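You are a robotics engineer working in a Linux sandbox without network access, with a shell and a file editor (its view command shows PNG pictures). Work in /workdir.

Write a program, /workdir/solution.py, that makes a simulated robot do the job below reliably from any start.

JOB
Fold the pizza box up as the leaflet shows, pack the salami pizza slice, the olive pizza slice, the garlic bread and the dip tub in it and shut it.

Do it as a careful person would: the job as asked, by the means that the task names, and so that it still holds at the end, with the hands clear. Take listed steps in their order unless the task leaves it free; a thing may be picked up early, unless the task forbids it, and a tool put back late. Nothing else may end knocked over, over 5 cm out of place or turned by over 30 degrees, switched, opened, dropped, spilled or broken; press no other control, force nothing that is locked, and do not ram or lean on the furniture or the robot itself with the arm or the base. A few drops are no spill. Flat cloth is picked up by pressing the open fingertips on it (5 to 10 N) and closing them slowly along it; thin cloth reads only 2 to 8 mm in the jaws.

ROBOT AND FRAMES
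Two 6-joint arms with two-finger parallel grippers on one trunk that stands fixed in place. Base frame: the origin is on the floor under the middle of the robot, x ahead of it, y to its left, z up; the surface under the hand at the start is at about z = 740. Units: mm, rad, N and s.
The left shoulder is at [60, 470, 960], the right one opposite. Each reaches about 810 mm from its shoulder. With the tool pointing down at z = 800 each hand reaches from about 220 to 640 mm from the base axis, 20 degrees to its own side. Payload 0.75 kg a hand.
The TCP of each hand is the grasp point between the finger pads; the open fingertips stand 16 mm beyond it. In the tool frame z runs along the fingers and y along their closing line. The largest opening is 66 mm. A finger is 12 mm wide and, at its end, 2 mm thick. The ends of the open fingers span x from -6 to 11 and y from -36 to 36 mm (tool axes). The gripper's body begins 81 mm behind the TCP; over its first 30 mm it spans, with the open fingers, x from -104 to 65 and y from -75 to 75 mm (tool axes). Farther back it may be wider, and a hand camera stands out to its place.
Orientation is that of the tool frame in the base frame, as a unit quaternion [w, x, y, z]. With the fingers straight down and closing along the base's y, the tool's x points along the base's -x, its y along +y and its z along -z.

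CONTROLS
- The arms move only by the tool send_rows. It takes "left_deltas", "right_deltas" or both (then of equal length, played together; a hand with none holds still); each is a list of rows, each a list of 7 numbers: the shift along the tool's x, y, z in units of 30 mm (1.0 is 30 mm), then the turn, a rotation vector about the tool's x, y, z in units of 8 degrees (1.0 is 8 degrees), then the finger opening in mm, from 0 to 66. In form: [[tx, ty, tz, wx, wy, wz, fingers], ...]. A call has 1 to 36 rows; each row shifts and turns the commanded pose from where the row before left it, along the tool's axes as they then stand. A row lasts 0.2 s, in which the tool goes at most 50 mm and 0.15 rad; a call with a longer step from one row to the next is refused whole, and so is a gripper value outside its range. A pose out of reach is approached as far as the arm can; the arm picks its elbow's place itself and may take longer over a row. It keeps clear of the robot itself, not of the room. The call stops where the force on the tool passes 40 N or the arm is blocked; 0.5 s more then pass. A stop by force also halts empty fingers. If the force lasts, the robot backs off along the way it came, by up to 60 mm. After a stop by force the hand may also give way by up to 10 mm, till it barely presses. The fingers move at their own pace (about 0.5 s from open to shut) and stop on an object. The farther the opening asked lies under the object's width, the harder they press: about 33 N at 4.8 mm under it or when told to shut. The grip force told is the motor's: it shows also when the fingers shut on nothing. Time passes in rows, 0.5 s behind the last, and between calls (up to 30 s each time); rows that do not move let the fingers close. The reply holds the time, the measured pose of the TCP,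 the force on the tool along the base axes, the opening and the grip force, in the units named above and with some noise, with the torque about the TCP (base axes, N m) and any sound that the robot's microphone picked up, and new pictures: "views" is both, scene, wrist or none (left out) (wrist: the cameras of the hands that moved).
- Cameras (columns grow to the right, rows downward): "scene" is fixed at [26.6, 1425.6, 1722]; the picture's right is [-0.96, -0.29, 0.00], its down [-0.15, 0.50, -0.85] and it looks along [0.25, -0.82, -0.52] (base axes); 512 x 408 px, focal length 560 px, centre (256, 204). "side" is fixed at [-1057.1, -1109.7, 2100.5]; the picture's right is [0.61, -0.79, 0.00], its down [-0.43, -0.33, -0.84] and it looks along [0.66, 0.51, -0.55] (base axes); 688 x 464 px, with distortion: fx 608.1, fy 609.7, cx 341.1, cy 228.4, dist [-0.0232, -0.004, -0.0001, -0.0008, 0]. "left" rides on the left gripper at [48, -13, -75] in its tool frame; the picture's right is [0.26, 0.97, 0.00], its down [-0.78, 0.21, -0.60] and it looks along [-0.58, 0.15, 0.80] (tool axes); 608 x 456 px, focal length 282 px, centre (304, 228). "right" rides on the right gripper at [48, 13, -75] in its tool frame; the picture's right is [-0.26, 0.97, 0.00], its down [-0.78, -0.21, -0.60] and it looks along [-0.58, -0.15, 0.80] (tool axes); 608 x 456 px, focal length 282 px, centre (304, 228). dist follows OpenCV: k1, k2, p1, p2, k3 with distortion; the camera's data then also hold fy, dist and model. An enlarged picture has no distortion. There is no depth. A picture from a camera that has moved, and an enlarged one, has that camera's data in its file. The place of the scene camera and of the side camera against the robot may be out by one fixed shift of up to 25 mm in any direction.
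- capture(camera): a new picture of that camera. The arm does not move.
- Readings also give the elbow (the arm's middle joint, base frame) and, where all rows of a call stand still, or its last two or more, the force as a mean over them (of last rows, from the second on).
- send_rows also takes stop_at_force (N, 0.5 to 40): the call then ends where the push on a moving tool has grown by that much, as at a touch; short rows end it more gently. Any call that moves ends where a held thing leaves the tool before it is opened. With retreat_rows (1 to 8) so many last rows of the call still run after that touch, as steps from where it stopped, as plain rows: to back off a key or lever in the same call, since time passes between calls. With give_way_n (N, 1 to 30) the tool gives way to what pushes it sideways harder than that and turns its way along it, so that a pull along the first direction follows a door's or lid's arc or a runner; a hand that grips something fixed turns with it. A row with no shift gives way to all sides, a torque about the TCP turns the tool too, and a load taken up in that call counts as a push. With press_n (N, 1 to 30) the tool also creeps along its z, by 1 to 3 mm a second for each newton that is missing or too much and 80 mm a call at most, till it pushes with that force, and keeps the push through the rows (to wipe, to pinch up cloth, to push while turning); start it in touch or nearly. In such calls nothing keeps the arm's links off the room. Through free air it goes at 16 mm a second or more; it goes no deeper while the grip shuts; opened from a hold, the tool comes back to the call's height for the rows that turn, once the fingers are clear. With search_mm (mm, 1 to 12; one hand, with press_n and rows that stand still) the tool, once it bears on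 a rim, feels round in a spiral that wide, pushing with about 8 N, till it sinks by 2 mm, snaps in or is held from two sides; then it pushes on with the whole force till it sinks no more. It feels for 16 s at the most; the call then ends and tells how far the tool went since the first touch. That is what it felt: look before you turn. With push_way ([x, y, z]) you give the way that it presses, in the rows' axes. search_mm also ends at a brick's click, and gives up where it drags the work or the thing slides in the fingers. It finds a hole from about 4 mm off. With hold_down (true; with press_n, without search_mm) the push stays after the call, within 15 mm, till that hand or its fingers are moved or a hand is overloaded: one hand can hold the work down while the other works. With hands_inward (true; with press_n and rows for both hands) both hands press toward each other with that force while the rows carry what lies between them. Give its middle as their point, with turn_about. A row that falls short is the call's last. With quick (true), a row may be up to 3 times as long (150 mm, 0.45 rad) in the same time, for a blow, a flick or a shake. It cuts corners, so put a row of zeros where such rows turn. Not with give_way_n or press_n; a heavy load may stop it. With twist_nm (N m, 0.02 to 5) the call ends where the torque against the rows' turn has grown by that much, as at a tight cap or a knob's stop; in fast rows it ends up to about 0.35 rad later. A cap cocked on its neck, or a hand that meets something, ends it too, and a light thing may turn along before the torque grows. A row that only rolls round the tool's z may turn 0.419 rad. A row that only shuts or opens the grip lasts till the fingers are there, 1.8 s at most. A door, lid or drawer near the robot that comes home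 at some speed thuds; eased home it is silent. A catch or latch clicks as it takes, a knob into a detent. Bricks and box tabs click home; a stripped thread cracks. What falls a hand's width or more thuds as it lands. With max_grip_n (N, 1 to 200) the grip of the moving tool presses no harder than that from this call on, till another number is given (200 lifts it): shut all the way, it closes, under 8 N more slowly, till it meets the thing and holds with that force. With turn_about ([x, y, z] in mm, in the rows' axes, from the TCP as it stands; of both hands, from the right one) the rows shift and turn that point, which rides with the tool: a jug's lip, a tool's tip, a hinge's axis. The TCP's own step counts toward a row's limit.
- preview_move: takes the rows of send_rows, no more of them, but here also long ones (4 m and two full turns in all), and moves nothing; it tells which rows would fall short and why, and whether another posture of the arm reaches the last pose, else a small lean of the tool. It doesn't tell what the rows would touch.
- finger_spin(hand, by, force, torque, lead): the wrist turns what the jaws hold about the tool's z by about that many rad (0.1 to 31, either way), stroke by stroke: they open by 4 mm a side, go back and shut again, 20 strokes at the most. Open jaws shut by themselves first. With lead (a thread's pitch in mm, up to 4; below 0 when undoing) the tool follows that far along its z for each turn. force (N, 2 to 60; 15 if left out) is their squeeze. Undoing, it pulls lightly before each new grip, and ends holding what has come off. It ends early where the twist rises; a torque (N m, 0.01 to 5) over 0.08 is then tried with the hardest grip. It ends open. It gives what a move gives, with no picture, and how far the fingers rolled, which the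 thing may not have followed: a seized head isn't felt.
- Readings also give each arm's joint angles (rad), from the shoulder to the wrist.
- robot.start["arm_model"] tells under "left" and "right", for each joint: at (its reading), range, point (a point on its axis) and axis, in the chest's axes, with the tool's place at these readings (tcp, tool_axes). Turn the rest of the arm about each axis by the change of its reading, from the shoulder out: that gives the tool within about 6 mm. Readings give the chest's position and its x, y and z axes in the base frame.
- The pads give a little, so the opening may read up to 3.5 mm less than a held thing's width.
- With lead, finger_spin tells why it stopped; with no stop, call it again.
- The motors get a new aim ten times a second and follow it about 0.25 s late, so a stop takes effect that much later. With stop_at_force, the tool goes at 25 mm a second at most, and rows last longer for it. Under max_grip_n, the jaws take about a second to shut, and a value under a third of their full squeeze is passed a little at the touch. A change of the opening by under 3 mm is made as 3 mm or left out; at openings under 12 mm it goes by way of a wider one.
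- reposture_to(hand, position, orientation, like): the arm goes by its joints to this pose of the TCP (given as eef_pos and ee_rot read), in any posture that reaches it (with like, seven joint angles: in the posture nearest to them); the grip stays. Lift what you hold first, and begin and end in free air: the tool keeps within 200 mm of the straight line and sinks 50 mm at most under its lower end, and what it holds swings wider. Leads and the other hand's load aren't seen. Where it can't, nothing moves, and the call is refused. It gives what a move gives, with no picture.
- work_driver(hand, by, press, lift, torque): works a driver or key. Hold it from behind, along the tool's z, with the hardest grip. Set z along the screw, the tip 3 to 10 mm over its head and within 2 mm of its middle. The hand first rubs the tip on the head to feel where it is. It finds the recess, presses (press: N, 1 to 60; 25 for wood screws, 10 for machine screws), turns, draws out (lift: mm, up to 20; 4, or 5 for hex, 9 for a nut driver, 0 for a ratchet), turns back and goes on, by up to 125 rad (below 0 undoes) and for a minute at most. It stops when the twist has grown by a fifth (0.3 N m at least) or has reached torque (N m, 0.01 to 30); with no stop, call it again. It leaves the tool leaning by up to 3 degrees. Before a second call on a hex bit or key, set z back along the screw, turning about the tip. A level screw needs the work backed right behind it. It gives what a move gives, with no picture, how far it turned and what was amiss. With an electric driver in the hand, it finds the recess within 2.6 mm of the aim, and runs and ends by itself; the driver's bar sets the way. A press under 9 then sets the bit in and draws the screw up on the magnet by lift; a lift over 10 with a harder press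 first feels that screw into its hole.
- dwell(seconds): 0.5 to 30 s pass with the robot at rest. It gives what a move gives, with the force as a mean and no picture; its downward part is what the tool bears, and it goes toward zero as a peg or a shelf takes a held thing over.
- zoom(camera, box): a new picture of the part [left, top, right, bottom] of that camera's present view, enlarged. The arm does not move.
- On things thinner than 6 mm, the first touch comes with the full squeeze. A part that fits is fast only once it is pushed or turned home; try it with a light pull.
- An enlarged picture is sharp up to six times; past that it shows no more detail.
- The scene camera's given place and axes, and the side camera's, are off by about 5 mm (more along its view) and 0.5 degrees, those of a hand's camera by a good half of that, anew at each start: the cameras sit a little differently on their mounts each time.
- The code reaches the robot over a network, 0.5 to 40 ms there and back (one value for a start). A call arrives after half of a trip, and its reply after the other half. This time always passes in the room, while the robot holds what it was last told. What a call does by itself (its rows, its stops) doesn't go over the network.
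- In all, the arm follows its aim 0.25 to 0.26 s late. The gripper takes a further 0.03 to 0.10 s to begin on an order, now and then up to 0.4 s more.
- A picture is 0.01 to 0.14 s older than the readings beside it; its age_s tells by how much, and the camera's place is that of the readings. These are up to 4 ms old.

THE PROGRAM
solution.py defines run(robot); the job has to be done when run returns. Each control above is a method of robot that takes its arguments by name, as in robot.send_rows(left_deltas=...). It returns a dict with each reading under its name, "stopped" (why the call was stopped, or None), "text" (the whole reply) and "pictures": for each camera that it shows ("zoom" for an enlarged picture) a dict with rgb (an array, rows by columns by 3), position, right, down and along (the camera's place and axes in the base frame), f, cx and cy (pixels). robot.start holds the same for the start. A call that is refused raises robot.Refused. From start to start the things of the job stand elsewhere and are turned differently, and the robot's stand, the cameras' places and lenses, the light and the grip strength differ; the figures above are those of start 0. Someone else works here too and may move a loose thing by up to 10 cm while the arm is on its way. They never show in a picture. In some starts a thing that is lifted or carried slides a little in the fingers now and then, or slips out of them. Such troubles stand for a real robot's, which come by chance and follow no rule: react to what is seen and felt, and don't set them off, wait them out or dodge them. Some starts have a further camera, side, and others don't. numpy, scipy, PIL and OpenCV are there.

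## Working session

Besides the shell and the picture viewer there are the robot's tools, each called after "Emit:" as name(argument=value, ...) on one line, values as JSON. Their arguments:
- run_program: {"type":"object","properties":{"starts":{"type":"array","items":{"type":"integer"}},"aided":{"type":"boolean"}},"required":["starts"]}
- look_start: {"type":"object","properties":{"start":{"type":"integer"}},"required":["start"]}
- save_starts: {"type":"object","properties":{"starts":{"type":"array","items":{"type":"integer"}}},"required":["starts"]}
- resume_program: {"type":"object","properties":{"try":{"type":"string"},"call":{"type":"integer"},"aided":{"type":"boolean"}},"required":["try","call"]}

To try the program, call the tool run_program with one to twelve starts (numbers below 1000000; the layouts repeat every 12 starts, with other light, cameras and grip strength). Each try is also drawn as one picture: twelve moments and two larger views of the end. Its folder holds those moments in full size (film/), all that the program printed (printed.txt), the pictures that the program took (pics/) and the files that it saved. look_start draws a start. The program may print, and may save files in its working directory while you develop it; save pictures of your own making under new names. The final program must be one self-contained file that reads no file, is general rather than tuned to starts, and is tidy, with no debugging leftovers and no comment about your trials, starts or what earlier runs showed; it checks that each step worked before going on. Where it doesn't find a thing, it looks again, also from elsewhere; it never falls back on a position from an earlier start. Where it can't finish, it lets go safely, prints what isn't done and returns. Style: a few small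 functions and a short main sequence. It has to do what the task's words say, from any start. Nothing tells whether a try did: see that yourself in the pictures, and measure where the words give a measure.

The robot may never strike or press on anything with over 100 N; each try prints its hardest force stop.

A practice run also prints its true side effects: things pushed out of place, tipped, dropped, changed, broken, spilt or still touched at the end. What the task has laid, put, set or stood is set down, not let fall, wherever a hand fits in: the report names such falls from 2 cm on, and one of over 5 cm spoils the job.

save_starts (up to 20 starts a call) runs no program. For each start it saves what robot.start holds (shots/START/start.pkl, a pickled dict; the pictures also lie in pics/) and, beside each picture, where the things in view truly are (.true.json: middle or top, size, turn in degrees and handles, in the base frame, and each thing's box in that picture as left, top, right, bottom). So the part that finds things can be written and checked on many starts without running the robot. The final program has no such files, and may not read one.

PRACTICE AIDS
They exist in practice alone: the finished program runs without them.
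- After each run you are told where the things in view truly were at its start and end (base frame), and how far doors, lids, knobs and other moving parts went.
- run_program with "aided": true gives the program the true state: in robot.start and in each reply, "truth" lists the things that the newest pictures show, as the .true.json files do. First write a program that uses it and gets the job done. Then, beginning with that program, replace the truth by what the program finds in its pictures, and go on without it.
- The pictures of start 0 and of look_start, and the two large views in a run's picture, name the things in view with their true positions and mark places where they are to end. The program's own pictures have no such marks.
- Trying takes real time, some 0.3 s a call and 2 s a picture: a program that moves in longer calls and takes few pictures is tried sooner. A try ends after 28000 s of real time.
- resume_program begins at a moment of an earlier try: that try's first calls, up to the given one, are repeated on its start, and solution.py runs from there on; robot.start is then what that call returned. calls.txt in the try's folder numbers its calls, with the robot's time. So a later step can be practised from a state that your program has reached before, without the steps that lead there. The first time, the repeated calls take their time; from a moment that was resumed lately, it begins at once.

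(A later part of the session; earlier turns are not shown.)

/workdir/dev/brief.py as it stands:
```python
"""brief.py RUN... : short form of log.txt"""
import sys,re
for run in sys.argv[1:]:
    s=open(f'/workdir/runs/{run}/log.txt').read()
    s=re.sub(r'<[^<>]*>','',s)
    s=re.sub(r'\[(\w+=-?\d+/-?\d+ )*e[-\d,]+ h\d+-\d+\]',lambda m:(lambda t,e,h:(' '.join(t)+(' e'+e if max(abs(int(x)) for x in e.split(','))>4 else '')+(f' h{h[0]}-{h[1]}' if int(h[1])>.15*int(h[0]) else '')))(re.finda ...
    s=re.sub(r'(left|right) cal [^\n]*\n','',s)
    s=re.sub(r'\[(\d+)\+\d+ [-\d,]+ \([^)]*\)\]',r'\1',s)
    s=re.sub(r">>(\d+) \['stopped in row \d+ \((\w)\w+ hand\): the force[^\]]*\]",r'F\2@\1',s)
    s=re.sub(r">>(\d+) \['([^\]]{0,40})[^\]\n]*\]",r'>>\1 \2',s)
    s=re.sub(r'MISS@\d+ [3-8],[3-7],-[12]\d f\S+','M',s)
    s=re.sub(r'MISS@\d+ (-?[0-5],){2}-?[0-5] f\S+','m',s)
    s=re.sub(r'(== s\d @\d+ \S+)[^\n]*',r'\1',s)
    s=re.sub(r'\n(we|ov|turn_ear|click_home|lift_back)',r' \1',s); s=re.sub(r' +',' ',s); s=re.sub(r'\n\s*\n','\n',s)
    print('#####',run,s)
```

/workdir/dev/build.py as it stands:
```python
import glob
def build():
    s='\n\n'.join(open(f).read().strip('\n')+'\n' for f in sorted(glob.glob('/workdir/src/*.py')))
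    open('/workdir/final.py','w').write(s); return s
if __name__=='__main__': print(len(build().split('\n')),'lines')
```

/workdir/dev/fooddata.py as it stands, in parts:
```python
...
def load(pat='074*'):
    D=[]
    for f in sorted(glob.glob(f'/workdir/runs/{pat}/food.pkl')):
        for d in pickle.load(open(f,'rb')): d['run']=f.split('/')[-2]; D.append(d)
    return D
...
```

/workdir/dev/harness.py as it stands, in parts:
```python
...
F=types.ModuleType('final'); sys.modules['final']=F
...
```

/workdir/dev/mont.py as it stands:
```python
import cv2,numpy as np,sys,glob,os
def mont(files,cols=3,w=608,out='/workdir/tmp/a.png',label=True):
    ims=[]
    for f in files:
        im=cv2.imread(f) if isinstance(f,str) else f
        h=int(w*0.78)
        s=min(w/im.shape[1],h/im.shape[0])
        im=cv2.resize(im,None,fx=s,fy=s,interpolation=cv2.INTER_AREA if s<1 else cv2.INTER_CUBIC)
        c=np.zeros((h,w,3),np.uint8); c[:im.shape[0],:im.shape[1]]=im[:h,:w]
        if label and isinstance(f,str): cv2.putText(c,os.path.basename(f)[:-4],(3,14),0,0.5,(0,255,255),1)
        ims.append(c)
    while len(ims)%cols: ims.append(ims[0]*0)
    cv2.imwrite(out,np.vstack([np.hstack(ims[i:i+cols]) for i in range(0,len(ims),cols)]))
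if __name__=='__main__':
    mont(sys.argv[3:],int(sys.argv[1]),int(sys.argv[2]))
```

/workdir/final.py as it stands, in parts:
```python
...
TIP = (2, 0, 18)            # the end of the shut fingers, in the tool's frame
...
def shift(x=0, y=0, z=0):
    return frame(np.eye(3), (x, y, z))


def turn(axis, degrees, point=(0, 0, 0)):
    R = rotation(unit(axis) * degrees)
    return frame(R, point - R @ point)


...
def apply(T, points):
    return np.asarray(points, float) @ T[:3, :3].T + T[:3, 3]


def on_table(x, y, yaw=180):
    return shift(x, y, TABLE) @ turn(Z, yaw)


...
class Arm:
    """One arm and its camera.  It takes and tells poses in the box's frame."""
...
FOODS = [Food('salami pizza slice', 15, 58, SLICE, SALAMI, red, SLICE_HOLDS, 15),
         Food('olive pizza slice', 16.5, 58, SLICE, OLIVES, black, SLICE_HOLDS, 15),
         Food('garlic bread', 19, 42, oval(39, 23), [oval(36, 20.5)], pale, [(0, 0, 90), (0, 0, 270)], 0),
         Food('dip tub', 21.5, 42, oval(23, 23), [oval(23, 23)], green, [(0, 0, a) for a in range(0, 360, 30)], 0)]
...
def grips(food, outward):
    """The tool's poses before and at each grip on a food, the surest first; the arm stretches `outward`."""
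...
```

```bash
cd /workdir; cat runs/087_start23/log.txt | cut -c1-250; echo; cat runs/088_start18/log.txt | cut -c1-250; python3 dev/mont.py 5 320 runs/087_start23/z_*.png; cp tmp/a.png tmp/b.png; python3 dev/mont.py 4 400 $(ls runs/088_start18/pics/*left.png | tail -n 6) runs/088_start18/z_*.png
```

```text
[e-0,-1,-1 h193-0] [e0,-2,-1 h153-0] 
1316 right [ -2.8  15.5 199.2] (356,25,180) ns=89 nfe=90 fro=90 wt=81 nbe=86 iw=100 bac=31 fs=89 ffe=90 fbe=85 nw=86 lid=31 fw=84 lf=100 bring True g0 31+31 (356,25,180) 
1317 left [ 21.  -88.1  26.5] (356,25,180) ns=89 nfe=90 fro=90 wt=81 nbe=86 iw=98 bac=31 fs=89 ffe=90 fbe=85 nw=86 lid=30 fw=84 lf=100 
1318 left [ 19.6 -88.2  69.3] (356,26,180) ns=89 nfe=90 fro=90 wt=81 nbe=86 iw=98 bac=31 fs=89 ffe=90 fbe=85 nw=86 lid=30 fw=84 lf=100 
1319 left [  19.8 -227.9  137.5] (356,26,180) ns=89 nfe=90 fro=90 wt=81 nbe=86 iw=98 bac=90 fs=89 ffe=90 fbe=85 nw=86 lid=30 fw=84 lf=98 
1320 right [  0.2 -33.8 169. ] (355,36,180) ns=89 nfe=90 fro=90 wt=81 nbe=86 iw=98 bac=90 fs=89 ffe=90 fbe=85 nw=86 lid=46 fw=85 lf=98 bring True g0 90+46 (355,36,180) 
1321 right [  0.7 -57.3 125.9] (355,36,180) ns=89 nfe=90 fro=90 wt=81 nbe=86 iw=98 bac=90 fs=89 ffe=90 fbe=85 nw=87 lid=63 fw=87 lf=98 bring True g0 90+63 (355,36,180) 
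1322 right [  0.4 -65.3 107. ] (355,36,180) ns=89 nfe=90 fro=90 wt=81 nbe=86 iw=98 bac=90 fs=89 ffe=90 fbe=85 nw=87 lid=70 fw=87 lf=98 bring True g0 90+70 (355,36,180) 
1323 right [  0.1 -71.6  89.5] (355,36,180) ns=89 nfe=90 fro=90 wt=81 nbe=86 iw=98 bac=90 fs=89 ffe=90 fbe=85 nw=87 lid=77 fw=87 lf=98 bring True g0 90+77 (355,36,180) 
1324 right [ -0.1 -74.7  71.4] (355,36,180) ns=89 nfe=90 fro=90 wt=81 nbe=86 iw=98 bac=90 fs=89 ffe=90 fbe=85 nw=87 lid=83 fw=87 lf=98 bring True g0 90+83 (355,36,180) 
1325 right [ -1.  -75.9  50.8] (355,36,180) ns=89 nfe=90 fro=90 wt=81 nbe=86 iw=98 bac=90 fs=89 ffe=90 fbe=85 nw=88 lid=90 fw=88 lf=98 bring True g0 90+90 (355,36,180) 
NOT DONE: stop

== fail @1325 (355,36,180) ns=89 nfe=90 fro=90 wt=81 nbe=86 iw=98 bac=90 fs=89 ffe=90 fbe=85 nw=88 lid=90 fw=88 lf=98

[e-0,-2,-1 h187-0] [84+12 -311,-215 (-308,-219,12 y-14 t0)] [88+12 -311,-216 (-308,-219,12 y-14 t0)] MISS@1183 -2,0,3 f-18,11,-0  >>1188 ['stopped in row 2 (left hand): the held thing left the tool; the comman'] 
sal@1191 l-48 p-18 r0 to(45,-52 y60) True g55/3 
1193 [-275.1 -183.8   46.7] [-274.  -184.1   46.7] (-273,-201,44 y-9 t1) (335,32,180) 54.7 
1195 [-224.5 -162.    47.5] [-224.  -160.4   46.7] (-220,-179,46 y2 t1) (335,32,180) 54.7 
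1197 [-173.5 -138.    64. ] [-173.8 -137.2   63.4] (-166,-153,62 y13 t1) (335,32,180) 54.7 
1199 [-123.6 -114.6   66.7] [-123.3 -114.4   66.7] (-114,-128,65 y24 t1) (335,32,180) 54.7 
1201 [-74.1 -92.7  69. ] [-72.4 -91.9  66.7] (-62,-103,67 y35 t1) (335,32,180) 54.7 
1203 [-19.9 -69.4  66.1] [-21.  -69.7  66.7] (-6,-77,64 y45 t1) (335,32,180) 54.7 
1205 [ 29.5 -48.8  67.9] [ 30.9 -47.7  66.7] (45,-54,66 y56 t1) (335,32,180) 54.7 
NOT DONE: stop

== fail @1205 (335,32,180) iw=98 nfe=90 wt=81 fro=90 ffe=90 ns=90 fs=89 nbe=86 bac=31 fbe=85 lf=101 fw=84 nw=86
```

View /workdir/tmp/b.png

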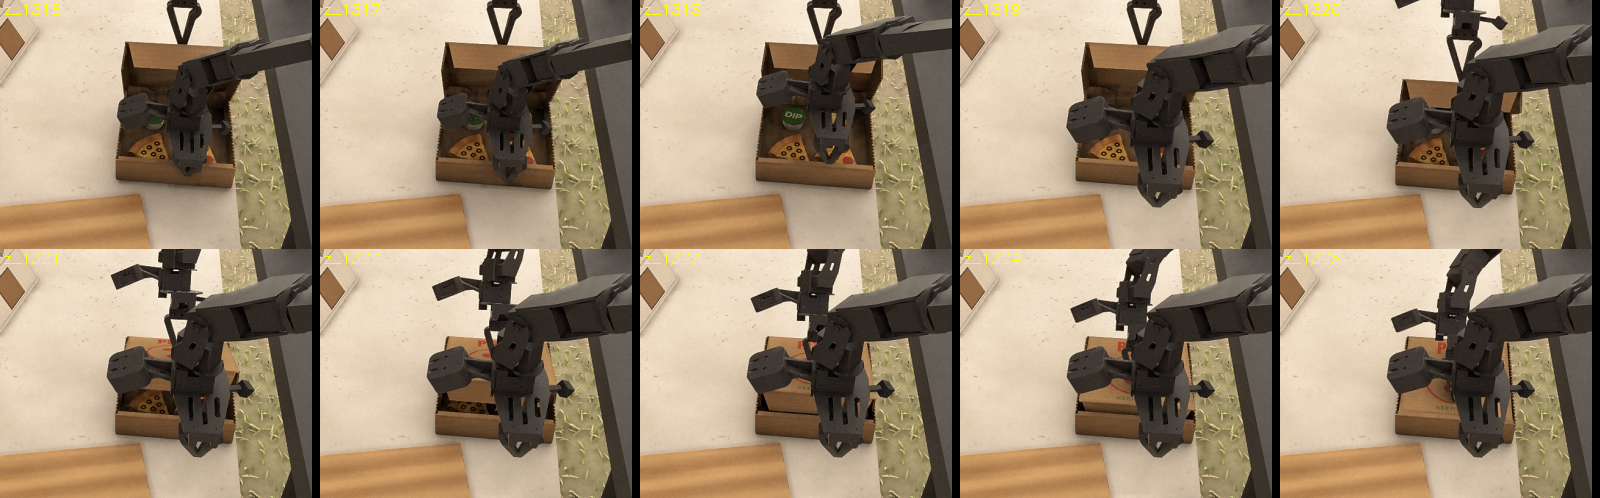

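View /workdir/tmp/a.png

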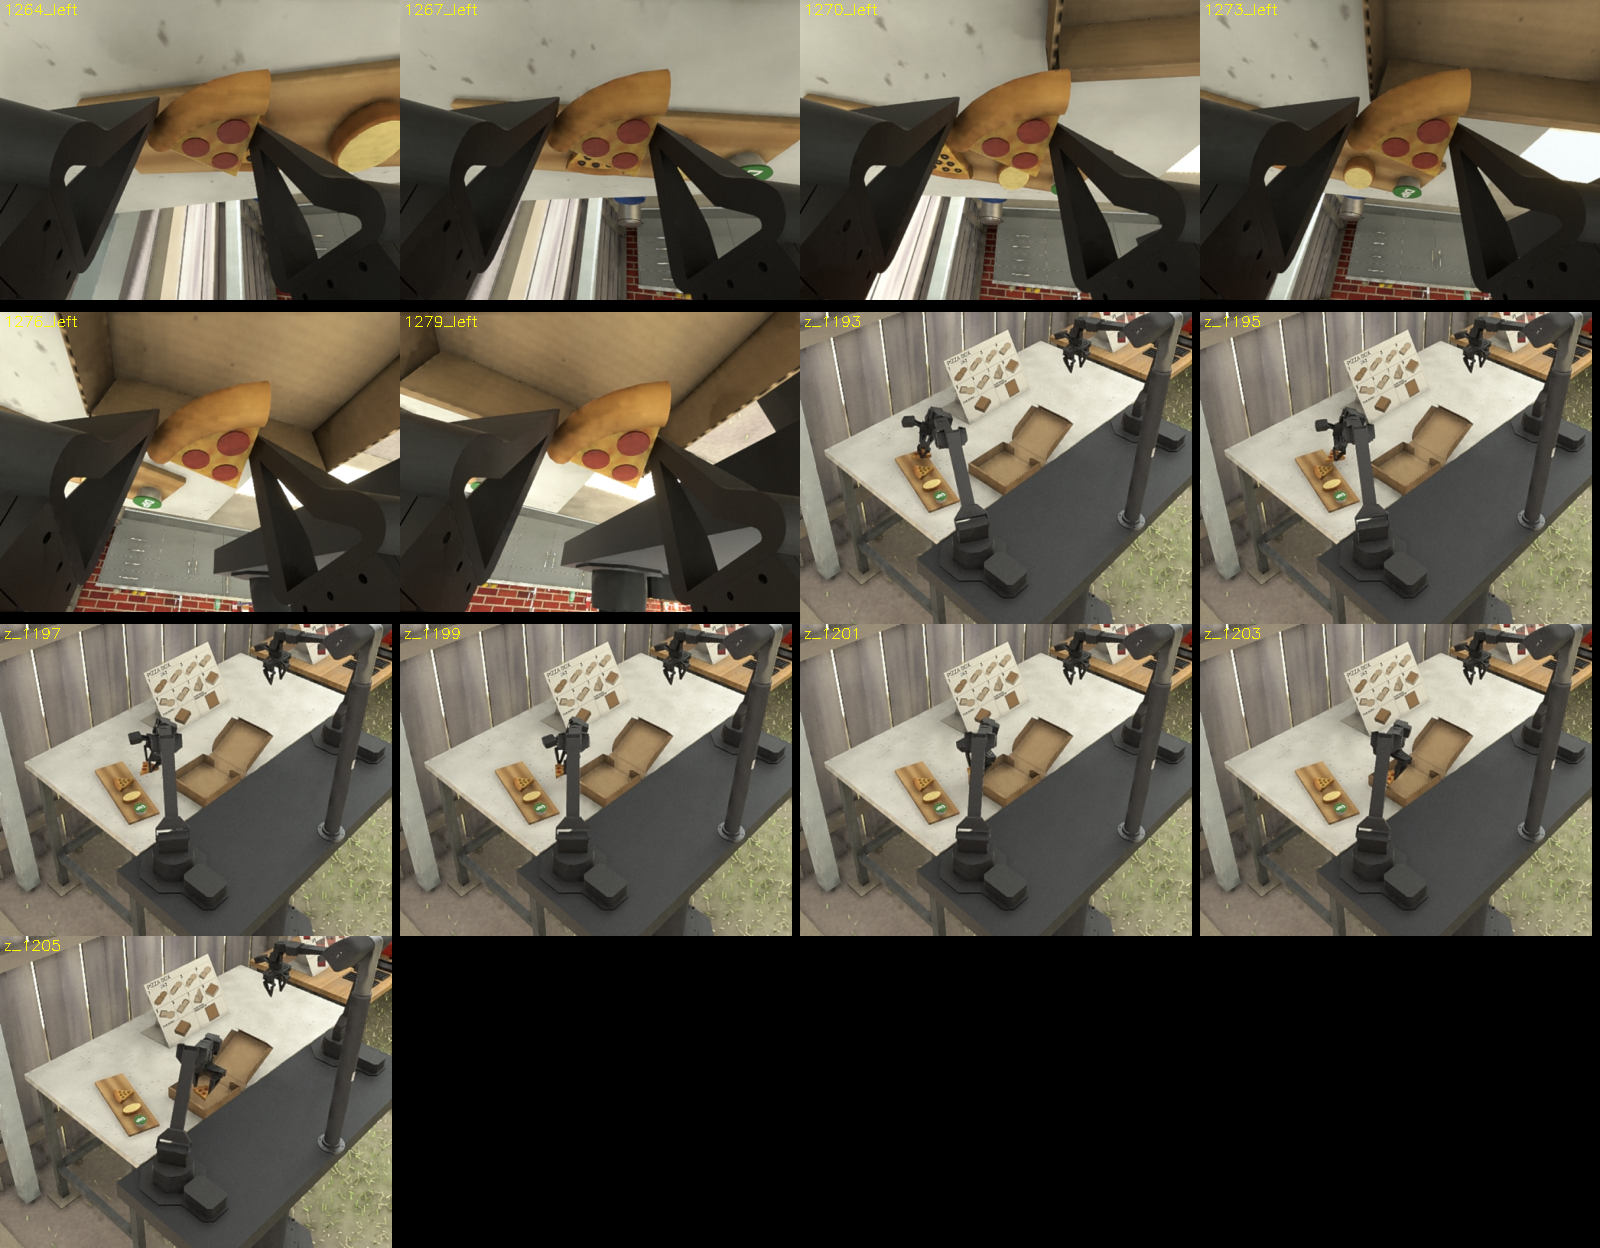

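```bash
cd /workdir; for r in 085_start{1,2,3,4,5,6} 086_start{7,8,9,10,11,12,20,21,23}; do echo "$r: $(sed -n '/== s5/,/== s6/p' runs/$r/log.txt | sed -E 's/\[[0-9]+\+[0-9]+ [-0-9,]+ \([^)]*\)\]//g; s/\[e[-0-9,]+ h[0-9-]+\]//g; s/(== s. @[0-9]+ [^ ]+).*/\1/' | tr '\n' ' ' | tr -s ' ' | cut -c1-800)"; done; grep -c 'left the tool' runs/08[56]*/log.txt
```

```text
085_start1: == s5 @1073 (355,23,179) sal@1093 l48 p0 r0 to(50,-48 y45) True g58/2 MISS@1097 -1,-4,-1 f-0,1,-4 [28+0 none (-1,-262,12 y-10 t0)] oli@1128 l-132 p0 r0 to(-30,-48 y45) True g60/2 gar@1155 l90 p0 r0 to(40,42 y0) True g45/6 [1+0 none (38,42,3 y2 t0)] MISS@1184 3,1,-3 f-6,2,-2 MISS@1187 4,-0,-3 f-25,11,3 dip@1187 l-150 p0 r0 to(-40,42 y60) False g66/0 dip@1210 l0 p0 r0 to(-40,42 y0) True g42/3 == s6 @1218 (355,23,179) 
085_start2: == s5 @1093 (352,32,181) sal@1113 l-132 p0 r0 to(50,-48 y45) True g59/3 MISS@1117 -6,-2,-1 f8,-13,-5 MISS@1120 -7,-2,-2 f8,-14,-1 oli@1141 l48 p0 r0 to(-30,-48 y45) True g59/3 gar@1173 l-90 p0 r0 to(40,42 y0) True g45/5 MISS@1177 1,-2,-3 f5,-7,-5 dip@1202 l-60 p0 r0 to(-40,42 y60) True g42/3 MISS@1206 1,-4,-10 f18,-25,-7 == s6 @1213 (352,32,181) 
085_start3: == s5 @1143 (345,24,179) sal@1165 l132 p0 r0 to(30,-48 y-45) True g59/2 MISS@1172 -3,2,2 f2,-0,1 oli@1193 l-48 p0 r0 to(-50,-48 y-45) True g59/3 gar@1221 l90 p0 r0 to(40,42 y90) True g45/5 dip@1252 l-90 p0 r0 to(-40,42 y0) True g42/4 MISS@1256 -3,-4,-2 f11,-17,-4 MISS@1259 -4,-3,1 f-13,18,0 == s6 @1264 (341,24,180) 
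085_start4: == s5 @1085 (343,32,180) sal@1113 l-132 p-12 r0 to(50,-48 y45) True g58/3 MISS@1132 2,3,-0 f-8,2,-5 oli@1143 l48 p0 r0 to(-30,-48 y45) True g56/2 MISS@1147 -5,-1,-1 f11,-14,-4 MISS@1150 -5,-1,0 f1,0,2 gar@1172 l-90 p0 r0 to(40,42 y0) True g45/5 dip@1201 l30 p0 r0 to(-40,42 y60) True g43/4 MISS@1205 -3,-5,-5 f3,-6,-5 MISS@1208 -3,-4,-2 f14,-19,-3 == s6 @1213 (342,32,180) 
085_start5: == s5 @1237 (354,21,180) sal@1257 l-132 p0 r0 to(50,-48 y45) True g58/2 MISS@1261 -5,-3,-1 f3,-5,2 oli@1289 l48 p0 r0 to(-30,-48 y45) True g58/2 gar@1318 l-90 p0 r0 to(40,42 y0) True g45/6 dip@1352 l150 p6 r0 to(-40,42 y-150) True g43/7 == s6 @1360 (354,21,180) 
085_start6: == s5 @1211 (340,29,180) MISS@1223 -2,1,5 f-26,15,2 sal@1231 l-48 p-18 r0 to(45,-52 y60) True g58/2 MISS@1250 2,2,-3 f-8,3,-5 oli@1263 l48 p0 r0 to(-30,-48 y45) True g60/2 gar@1298 l-90 p0 r0 to(40,42 y0) True g44/6 MISS@1302 -4,-1,1 f-6,11,3 MISS@1305 -5,-1,0 f9,-16,-2 dip@1328 l0 p0 r0 to(-40,42 y90) True g43/6 MISS@1332 -4,-2,-3 f16,-22,-3 MISS@1335 -5,-1,1 f10,-16,-4 == s6 @1340 (340,29,180) 
086_start7: == s5 @1340 (344,29,180) sal@1360 l48 p0 r0 to(50,-48 y45) True g60/2 oli@1386 l-132 p0 r0 to(-30,-48 y45) True g58/3 gar@1415 l-90 p0 r0 to(40,42 y45) True g44/6 MISS@1419 -3,-0,1 f-8,16,0 dip@1444 l60 p-24 r0 to(-40,42 y165) True g42/4 == s6 @1452 (345,29,180) 
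086_start8: == s5 @1113 (347,32,180) MISS@1127 3,-2,-2 f1,-1,-5 >>1134 ['stopped in row 2 (left hand): the held thing left the tool; the comman'] sal@1135 l49 p18 r-4 to(-50,-48 y-45) False g19/3 sal@1157 l-48 p-30 r0 to(45,-52 y60) True g57/3 oli@1185 l48 p0 r0 to(-30,-48 y45) True g61/2 gar@1219 l-90 p0 r0 to(40,42 y45) True g44/6 dip@1248 l120 p0 r0 to(-40,42 y-165) True g43/4 == s6 @1260 (347,32,180) 
086_start9: == s5 @1338 (345,26,180) sal@1356 l-132 p0 r0 to(50,-48 y45) True g57/2 oli@1385 l48 p0 r0 to(-30,-48 y45) True g60/2 >>1386 ['stopped in row 7 (left hand): the held thing left the tool; the comman'] bring False g41 (-87,-265,12 y-162 t0) oli@1405 l48 p0 r0 to(-30,-48 y45) True g60/2 gar@1433 l-90 p0 r0 to(40,42 y45) True g44/6 dip@1457 l120 p0 r0 to(-40,42 y-165) True g42/6 == s6 @1465 (349,26,180) 
086_start10: == s5 @1082 (328,34,181) MISS@1094 3,-1,-9 f27,-7,-5 sal@1104 l-132 p0 r0 to(50,-48 y45) True g57/3 oli@1128 l48 p0 r0 to(-30,-48 y45) True g59/2 gar@1154 l-90 p0 r0 to(40,42 y45) True g44/6 dip@1180 l0 p0 r0 to(-40,42 y-45) True g42/3 == s6 @1192 (328,34,181) 
086_start11: == s5 @1368 (354,23,179) MISS@1380 -1,1,4 f-4,1,-6 sal@1388 l-130 p-24 r4 to(50,-48 y45) True g58/3 oli@1414 l48 p0 r0 to(-30,-48 y45) True g58/3 gar@1439 l-90 p0 r0 to(40,42 y45) True g45/4 dip@1463 l-30 p0 r0 to(-40,42 y-15) True g42/6 == s6 @1471 (354,23,179) 
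086_start12: == s5 @1040 (326,38,182) MISS@1052 -4,1,6 f-20,5,1 MISS@1058 -1,0,5 f-15,2,2 sal@1062 l-132 p0 r0 to(50,-48 y45) True g58/1 oli@1086 l48 p0 r0 to(-30,-48 y45) True g61/1 gar@1119 l-90 p0 r0 to(40,42 y45) True g45/6 dip@1150 l120 p0 r0 to(-40,42 y-165) True g43/4 >>1155 ['stopped in row 1 (left hand): the held thing left the tool; the comman'] MISS@1155 -0,-1,-4 f11,-16,2 == s6 @1160 (327,37,182) 
086_start20: == s5 @1432 (348,28,180) MISS@1444 -2,-1,6 f-13,4,2 sal@1456 l-131 p-18 r4 to(50,-48 y45) True g53/4 oli@1481 l48 p0 r0 to(-30,-48 y45) True g59/1 gar@1509 l-90 p0 r0 to(40,42 y45) True g45/6 dip@1534 l0 p0 r0 to(-40,42 y-45) True g43/5 == s6 @1543 (348,28,180) 
086_start21: == s5 @1471 (344,24,180) sal@1489 l-132 p0 r0 to(50,-48 y45) True g58/3 oli@1517 l48 p0 r0 to(-30,-48 y45) True g59/2 gar@1545 l-90 p0 r0 to(40,42 y45) True g45/5 dip@1569 l-120 p0 r0 to(-40,42 y165) True g42/5 MISS@1573 -1,-3,-6 f16,-22,-5 == s6 @1580 (344,24,180) 
086_start23: == s5 @1187 (356,24,180) MISS@1201 1,0,-6 f30,-10,-7 sal@1213 l-130 p-24 r4 to(50,-48 y45) True g58/2 oli@1241 l48 p0 r0 to(-30,-48 y45) True g58/2 gar@1271 l-90 p0 r0 to(40,42 y45) True g45/5 dip@1295 l90 p0 r0 to(-40,42 y-135) True g43/6 == s6 @1306 (356,24,180) 
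runs/085_start1/log.txt:0
runs/085_start2/log.txt:3
runs/085_start3/log.txt:1
runs/085_start4/log.txt:0
runs/085_start5/log.txt:0
runs/085_start6/log.txt:0
runs/086_start10/log.txt:0
runs/086_start11/log.txt:0
runs/086_start12/log.txt:1
runs/086_start18/log.txt:2
runs/086_start20/log.txt:0
runs/086_start21/log.txt:0
runs/086_start23/log.txt:0
runs/086_start7/log.txt:0
runs/086_start8/log.txt:1
runs/086_start9/log.txt:1
```

```bash
cd /workdir; python3 dev/brief.py 086_start{7,8,9,10,11} | sed '/== s5/,/^#####/{/^#####/!d}' | cut -c1-700
```

```text
##### 086_start7  
== s0 @33 (376,-158,170)
1/0 we 0/0 we s-1 1/1 we s0 Fr@102 3/2 we 3/2 we s-1 Fr@173 4/4 we s0 Fr@201 4/4 we Fr@226 5/4 we s-1 18/17 we m 30/29 we 41/41 we 47/47 we 58/58 ov 84/84 ov 86/85 h70-12 1/1 we 0/0 we s-1 Fr@430 1/1 we s0 Fr@470 1/1 we 1/1 we s-1 13/12 we 22/23 we 35/35 we Fr@591 46/46 we 55/55 ov 83/83 ov 86/86 
== s1 @640 (398,-148,180)
 -8/-8 turn_ear@654 (401,-155,179) -8 86 -6 -7 -4/-8 turn_ear@664 (401,-155,179) 86 86 -6 -7 -7/-7 turn_ear@688 (363,-185,180) 86 86 -6 85 -6/-6 turn_ear@698 (360,-187,179) 86 86 85 85 
== s2 @701 (359,-183,179)
-0/0 we m 6/6 we m 11/12 we M 16/16 we 19/20 we 25/25 
roll_over@827 True (392,-69,179) 89 97 62 90 90 90 90 >>836 heard: click, click' click_home@841 True (393,-70,180) 90 80 99 89 89 90 90 
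== s3 @843 (393,-70,180)
 0/0 we 2/1 we s-1 14/14 we Fr@926 28/28 we 45/45 we Fr@969 54/53 53/53 we Fr@997 70/70 ov 85/86 8/1 we M 3/1 we M 10/13 we 25/30 e1,11,0 we 41/45 we 45/58 e2,15,0 we 54/59 e1,15,0 ov 85/85 NOFIT@1183 2/1 we 12/11 we 25/26 we m 43/44 we Fr@1278 55/54 ov 87/87 87/87 101/101 
== s4 @1314 (388,19,180)
 30/31 lift_back@1327 (389,17,180) 31 -1 
##### 086_start8  e9,-2,-0 
== s0 @47 (363,-151,178)
0/0 we M 0/0 we s-1 10/10 we 23/24 we 35/36 we 45/44 we 55/55 ov 84/84 h73-13 ov 86/85 h68-12 1/0 we Fr@264 2/0 we s-1 Fr@288 8/7 we 23/23 we Fr@331 35/34 we 44/44 we 54/53 we Fr@388 63/62 ov 84/84 ov 87/86 
== s1 @422 (383,-151,180)
 -9/-9 turn_ear@444 (401,-162,180) -8 85 -6 -7 -8/-8 turn_ear@454 (401,-162,179) 86 85 -6 -7 -7/-7 turn_ear@479 (368,-183,180) 86 85 -6 86 -5/-6 turn_ear@489 (367,-185,179) 86 85 85 85 
== s2 @492 (365,-181,180)
-1/0 we 5/6 we s-1 10/10 we m 14/15 we 19/19 we MISS@602 3,2,-15 f9,12,-1 23/24 we M 29/29 
roll_over@643 True (394,-67,179) 90 96 60 90 90 90 90 >>652 heard: click, click' click_home@657 True (397,-70,181) 90 81 98 89 89 90 90 
== s3 @659 (397,-70,181)
 h168-36 2/0 we 14/14 we 29/28 m we 35/34 we Fr@764 46/44 we Fr@780 48/47 48/47 we Fr@809 55/54 ov 85/86 5/1 we 16/15 we 26/29 e1,9,0 29/29 we m 44/48 e1,7,0 we 55/59 e1,10,0 ov 85/85 2/1 we 14/13 we 27/27 we 44/46 we 59/60 ov 87/87 86/87 100/101 
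== s4 @1087 (393,10,179)
 29/30 lift_back@1100 (394,9,179) 30 -1 
##### 086_start9  e-5,2,2 
== s0 @33 (388,-116,140)
1/0 we Fr@59 1/0 we s-1 1/0 we s0 Fr@122 1/0 we 0/0 we s-1 Fr@184 1/0 we s0 Fr@209 1/0 we 0/0 we s-1 Fr@270 1/1 we s0 2/1 we 2/1 we s-1 10/8 we 21/22 we 32/32 we 40/40 we 51/51 we 60/60 ov 84/84 h73-11 ov 86/85 h72-11 0/0 we 12/12 we 24/26 we Fr@580 36/37 we 47/48 we 56/56 ov 84/84 ov 86/86 
== s1 @648 (377,-160,180)
 -10/-10 turn_ear@670 (398,-168,179) -9 85 -7 -7 -4/-9 h72-16 turn_ear@680 (396,-169,179) 86 85 -7 -7 -7/-7 turn_ear@704 (359,-189,180) 86 85 -7 84 -6/-7 turn_ear@714 (357,-191,179) 86 85 84 84 
== s2 @717 (355,-187,180)
-1/0 we 2/1 we s-1 M 6/6 we 13/11 we M 15/16 we M 19/20 we 22/23 we M 27/27 
roll_over@893 True (386,-75,179) 90 98 59 90 90 90 90 >>902 heard: click, click' click_home@907 True (386,-78,179) 90 81 98 89 89 90 90 
== s3 @909 (386,-78,179)
 2/0 we 13/13 we 27/27 we 45/44 we Fr@1004 52/52 52/52 we Fr@1033 68/69 ov 85/86 7/1 we 3/1 we 11/18 e0,8,0 we 28/31 we 45/48 e0,10,0 we 60/62 ov 85/85 1/1 we 15/14 we 26/27 we 43/45 we 59/59 ov 86/87 86/86 100/101 
== s4 @1312 (388,13,180)
 30/31 lift_back@1325 (389,12,179) 31 -1 
##### 086_start10  e1,-5,2 e-1,-8,2 e1,-5,2 e-1,-7,1 e2,-5,2 e0,-8,1 
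== s0 @68 (329,-149,181)
 1/0 we m 1/0 we s-1 13/14 we 26/27 we 39/39 we 49/50 we Fr@230 59/59 ov 83/83 ov 87/86 h70-13 1/0 we Fr@298 0/0 we s-1 Fr@323 12/12 we Fr@340 23/25 we 37/37 we 49/49 we 58/57 ov 84/84 ov 86/86 
== s1 @436 (386,-141,180)
 -9/-9 turn_ear@450 (388,-145,180) -8 86 -8 -8 -4/-8 turn_ear@460 (386,-145,180) 87 86 -8 -8 -8/-8 turn_ear@483 (353,-173,182) 87 86 -8 85 -6/-8 turn_ear@493 (350,-175,181) 87 86 85 85 
== s2 @495 (349,-172,181)
-2/-0 we 2/1 we s-1 6/6 we M 11/12 we 16/16 we M 21/22 we 25/26 
roll_over@649 True (373,-62,180) 90 97 59 90 90 91 91 >>656 heard: click, click' click_home@663 True (374,-65,181) 90 82 98 89 89 90 90 
== s3 @665 (374,-65,181)
 h167-26 4/0 we Fr@699 15/14 we m 29/29 h134-36 we Fr@742 44/43 we Fr@758 57/56 h128-32 ov 85/86 4/1 we 15/16 we 35/35 e2,7,0 we 56/54 e1,-5,-0 ov m 51/50 we Fr@899 67/67 ov 85/85 h147-36 2/1 we 14/14 we 27/28 we 48/49 we 64/64 ov 87/87 87/87 101/101 
== s4 @1057 (373,29,181)
 30/31 lift_back@1070 (373,28,181) 31 -1 
##### 086_start11  e-0,-5,0 
== s0 @33 (368,-155,180)
1/0 we M 5/5 we s-1 M 7/7 we 22/22 we 34/34 we 42/42 we 53/53 we 62/62 ov 82/82 ov 85/85 1/0 we 1/0 we s-1 -0/0 we s0 Fr@340 1/0 we Fr@363 0/0 we s-1 1/0 we s0 Fr@425 0/1 we 11/11 we 25/25 we 37/37 we Fr@523 48/48 we 56/55 ov 83/83 ov 86/85 
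== s1 @574 (406,-156,179)
 -7/-6 turn_ear@588 (409,-161,178) -6 85 -3 -3 -5/-6 turn_ear@598 (409,-162,178) 86 85 -2 -3 -3/-3 turn_ear@622 (371,-189,180) 86 85 -2 85 -3/-2 h280-83 turn_ear@632 (368,-192,179) 86 85 84 85 
== s2 @635 (366,-188,179)
0/0 we 5/6 we s-1 6/6 we s0 9/8 we M 14/14 we 18/19 we 22/23 we M 28/28 
roll_over@820 True (396,-74,179) 91 98 58 90 90 91 91 >>831 heard: click, click' click_home@834 True (397,-76,180) 90 80 99 89 89 90 90 
== s3 @836 (397,-76,180)
 5/0 we 5/6 we s-1 9/10 we 28/27 we 37/36 we 55/54 ov 84/85 6/1 we 3/1 we 13/13 15/13 we 25/27 we 40/43 e1,13,0 we 52/55 e1,11,0 we 60/59 ov 84/84 ov 87/86 1/1 we 5/4 we s-1 12/12 12/12 we 26/27 we 35/35 we 49/50 we 66/66 ov 86/86 86/86 99/100 
== s4 @1342 (397,10,179)
 30/31 lift_back@1355 (399,8,179) 31 -1 
```

```bash
cd /workdir; cat dev/plantest.py; nproc; ls shots | head -30
```

```text
import sys,json,glob; sys.path.insert(0,'/workdir/dev')
from harness import *
st=pickle.load(open('/workdir/shots/0/start.pkl','rb'))
R=types.SimpleNamespace(start=st)
for s in range(12):
    T={}
    for f in glob.glob(f'/workdir/shots/{s}/pics/*.true.json'):
        for t in json.load(open(f))['things']: T[t['name']]=t
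    box=F.SimpleNamespace(pose=F.on_table(float(sys.argv[1]),30),angles={}); a=F.Arm(R,'left',box)
    lying={f.name:F.shift(*T[f.name]['centre'][:2],752)@F.turn(F.Z,T[f.name]['yaw']) for f in F.FOODS}; row=[]; t0=time.time()
    for f in F.FOODS:
        r=F.plan(a,lying,f)
        if r is None: row.append(f.name[:3]+' FAIL'); continue
        lying[f.name]=box.pose@r[1]; row.append(f.name[:3]+' '+S.plan)
    print(s,' | '.join(row),f'{time.time()-t0:.0f}s')
2
0
1
10
11
2
3
4
5
6
7
8
9
```

```bash
cd /workdir; cat > dev/walltest.py <<'E'
import sys; sys.path.insert(0,'/workdir/dev')
from harness import *
F.plan=F.plan; import harness; harness.out=lambda *a,**k:None
st=pickle.load(open('/workdir/shots/0/start.pkl','rb'))
R=types.SimpleNamespace(start=st); rng=np.random.default_rng(0)
box=F.SimpleNamespace(pose=F.on_table(345,30),angles={}); a=F.Arm(R,'left',box)
def room(margin):
    def has_room(poses, gap, outlines):
        fingers = [(x, side * (gap / 2 + 2 + depth / 3), F.TIP[2] - depth) for depth in range(0, 80, 5)
               for x in (-3 - .38 * depth, 2, 7 + .33 * depth) for side in (-1, 1)]
        fingers = np.concatenate([F.apply(pose, fingers) for pose in poses])
        at_wall = abs(abs(fingers[fingers[:, 2] < 55, :2]).max(1) - 99) < margin
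        return not at_wall.any()
    return has_room
for f in (F.FOODS[0],F.FOODS[2],F.FOODS[3]):
  for where_ in ('out','in'):
    cases=[]
    for k in range(30):
        yaw=rng.uniform(0,360); o=F.apply(F.turn(F.Z,yaw),f.outline); gap=rng.uniform(0,10); v=rng.uniform(-55,55)
        x=-101-gap-o[:,0].max() if where_=='out' else -95+gap*.6-o[:,0].min()
        cases.append(F.shift(x,v,1.5)@F.turn(F.Z,yaw))
    res=[]
    for m in (11,7,4):
        hr=room(m); n=0
        for st_ in cases:
            n+=any(hr(st_@np.array(h),66,[]) for h in F.grips(f,np.array([1,0,0.]))[::3])
        res.append(n)
    print(f.name,where_,res,flush=True)
E
time python3 dev/walltest.py
```

```text
salami pizza slice out [27, 27, 27]
salami pizza slice in [20, 22, 23]
garlic bread out [14, 16, 18]
garlic bread in [8, 13, 15]
dip tub out [30, 30, 30]
dip tub in [24, 28, 30]
real	1m13.630s
user	1m12.723s
sys	0m0.266s
```

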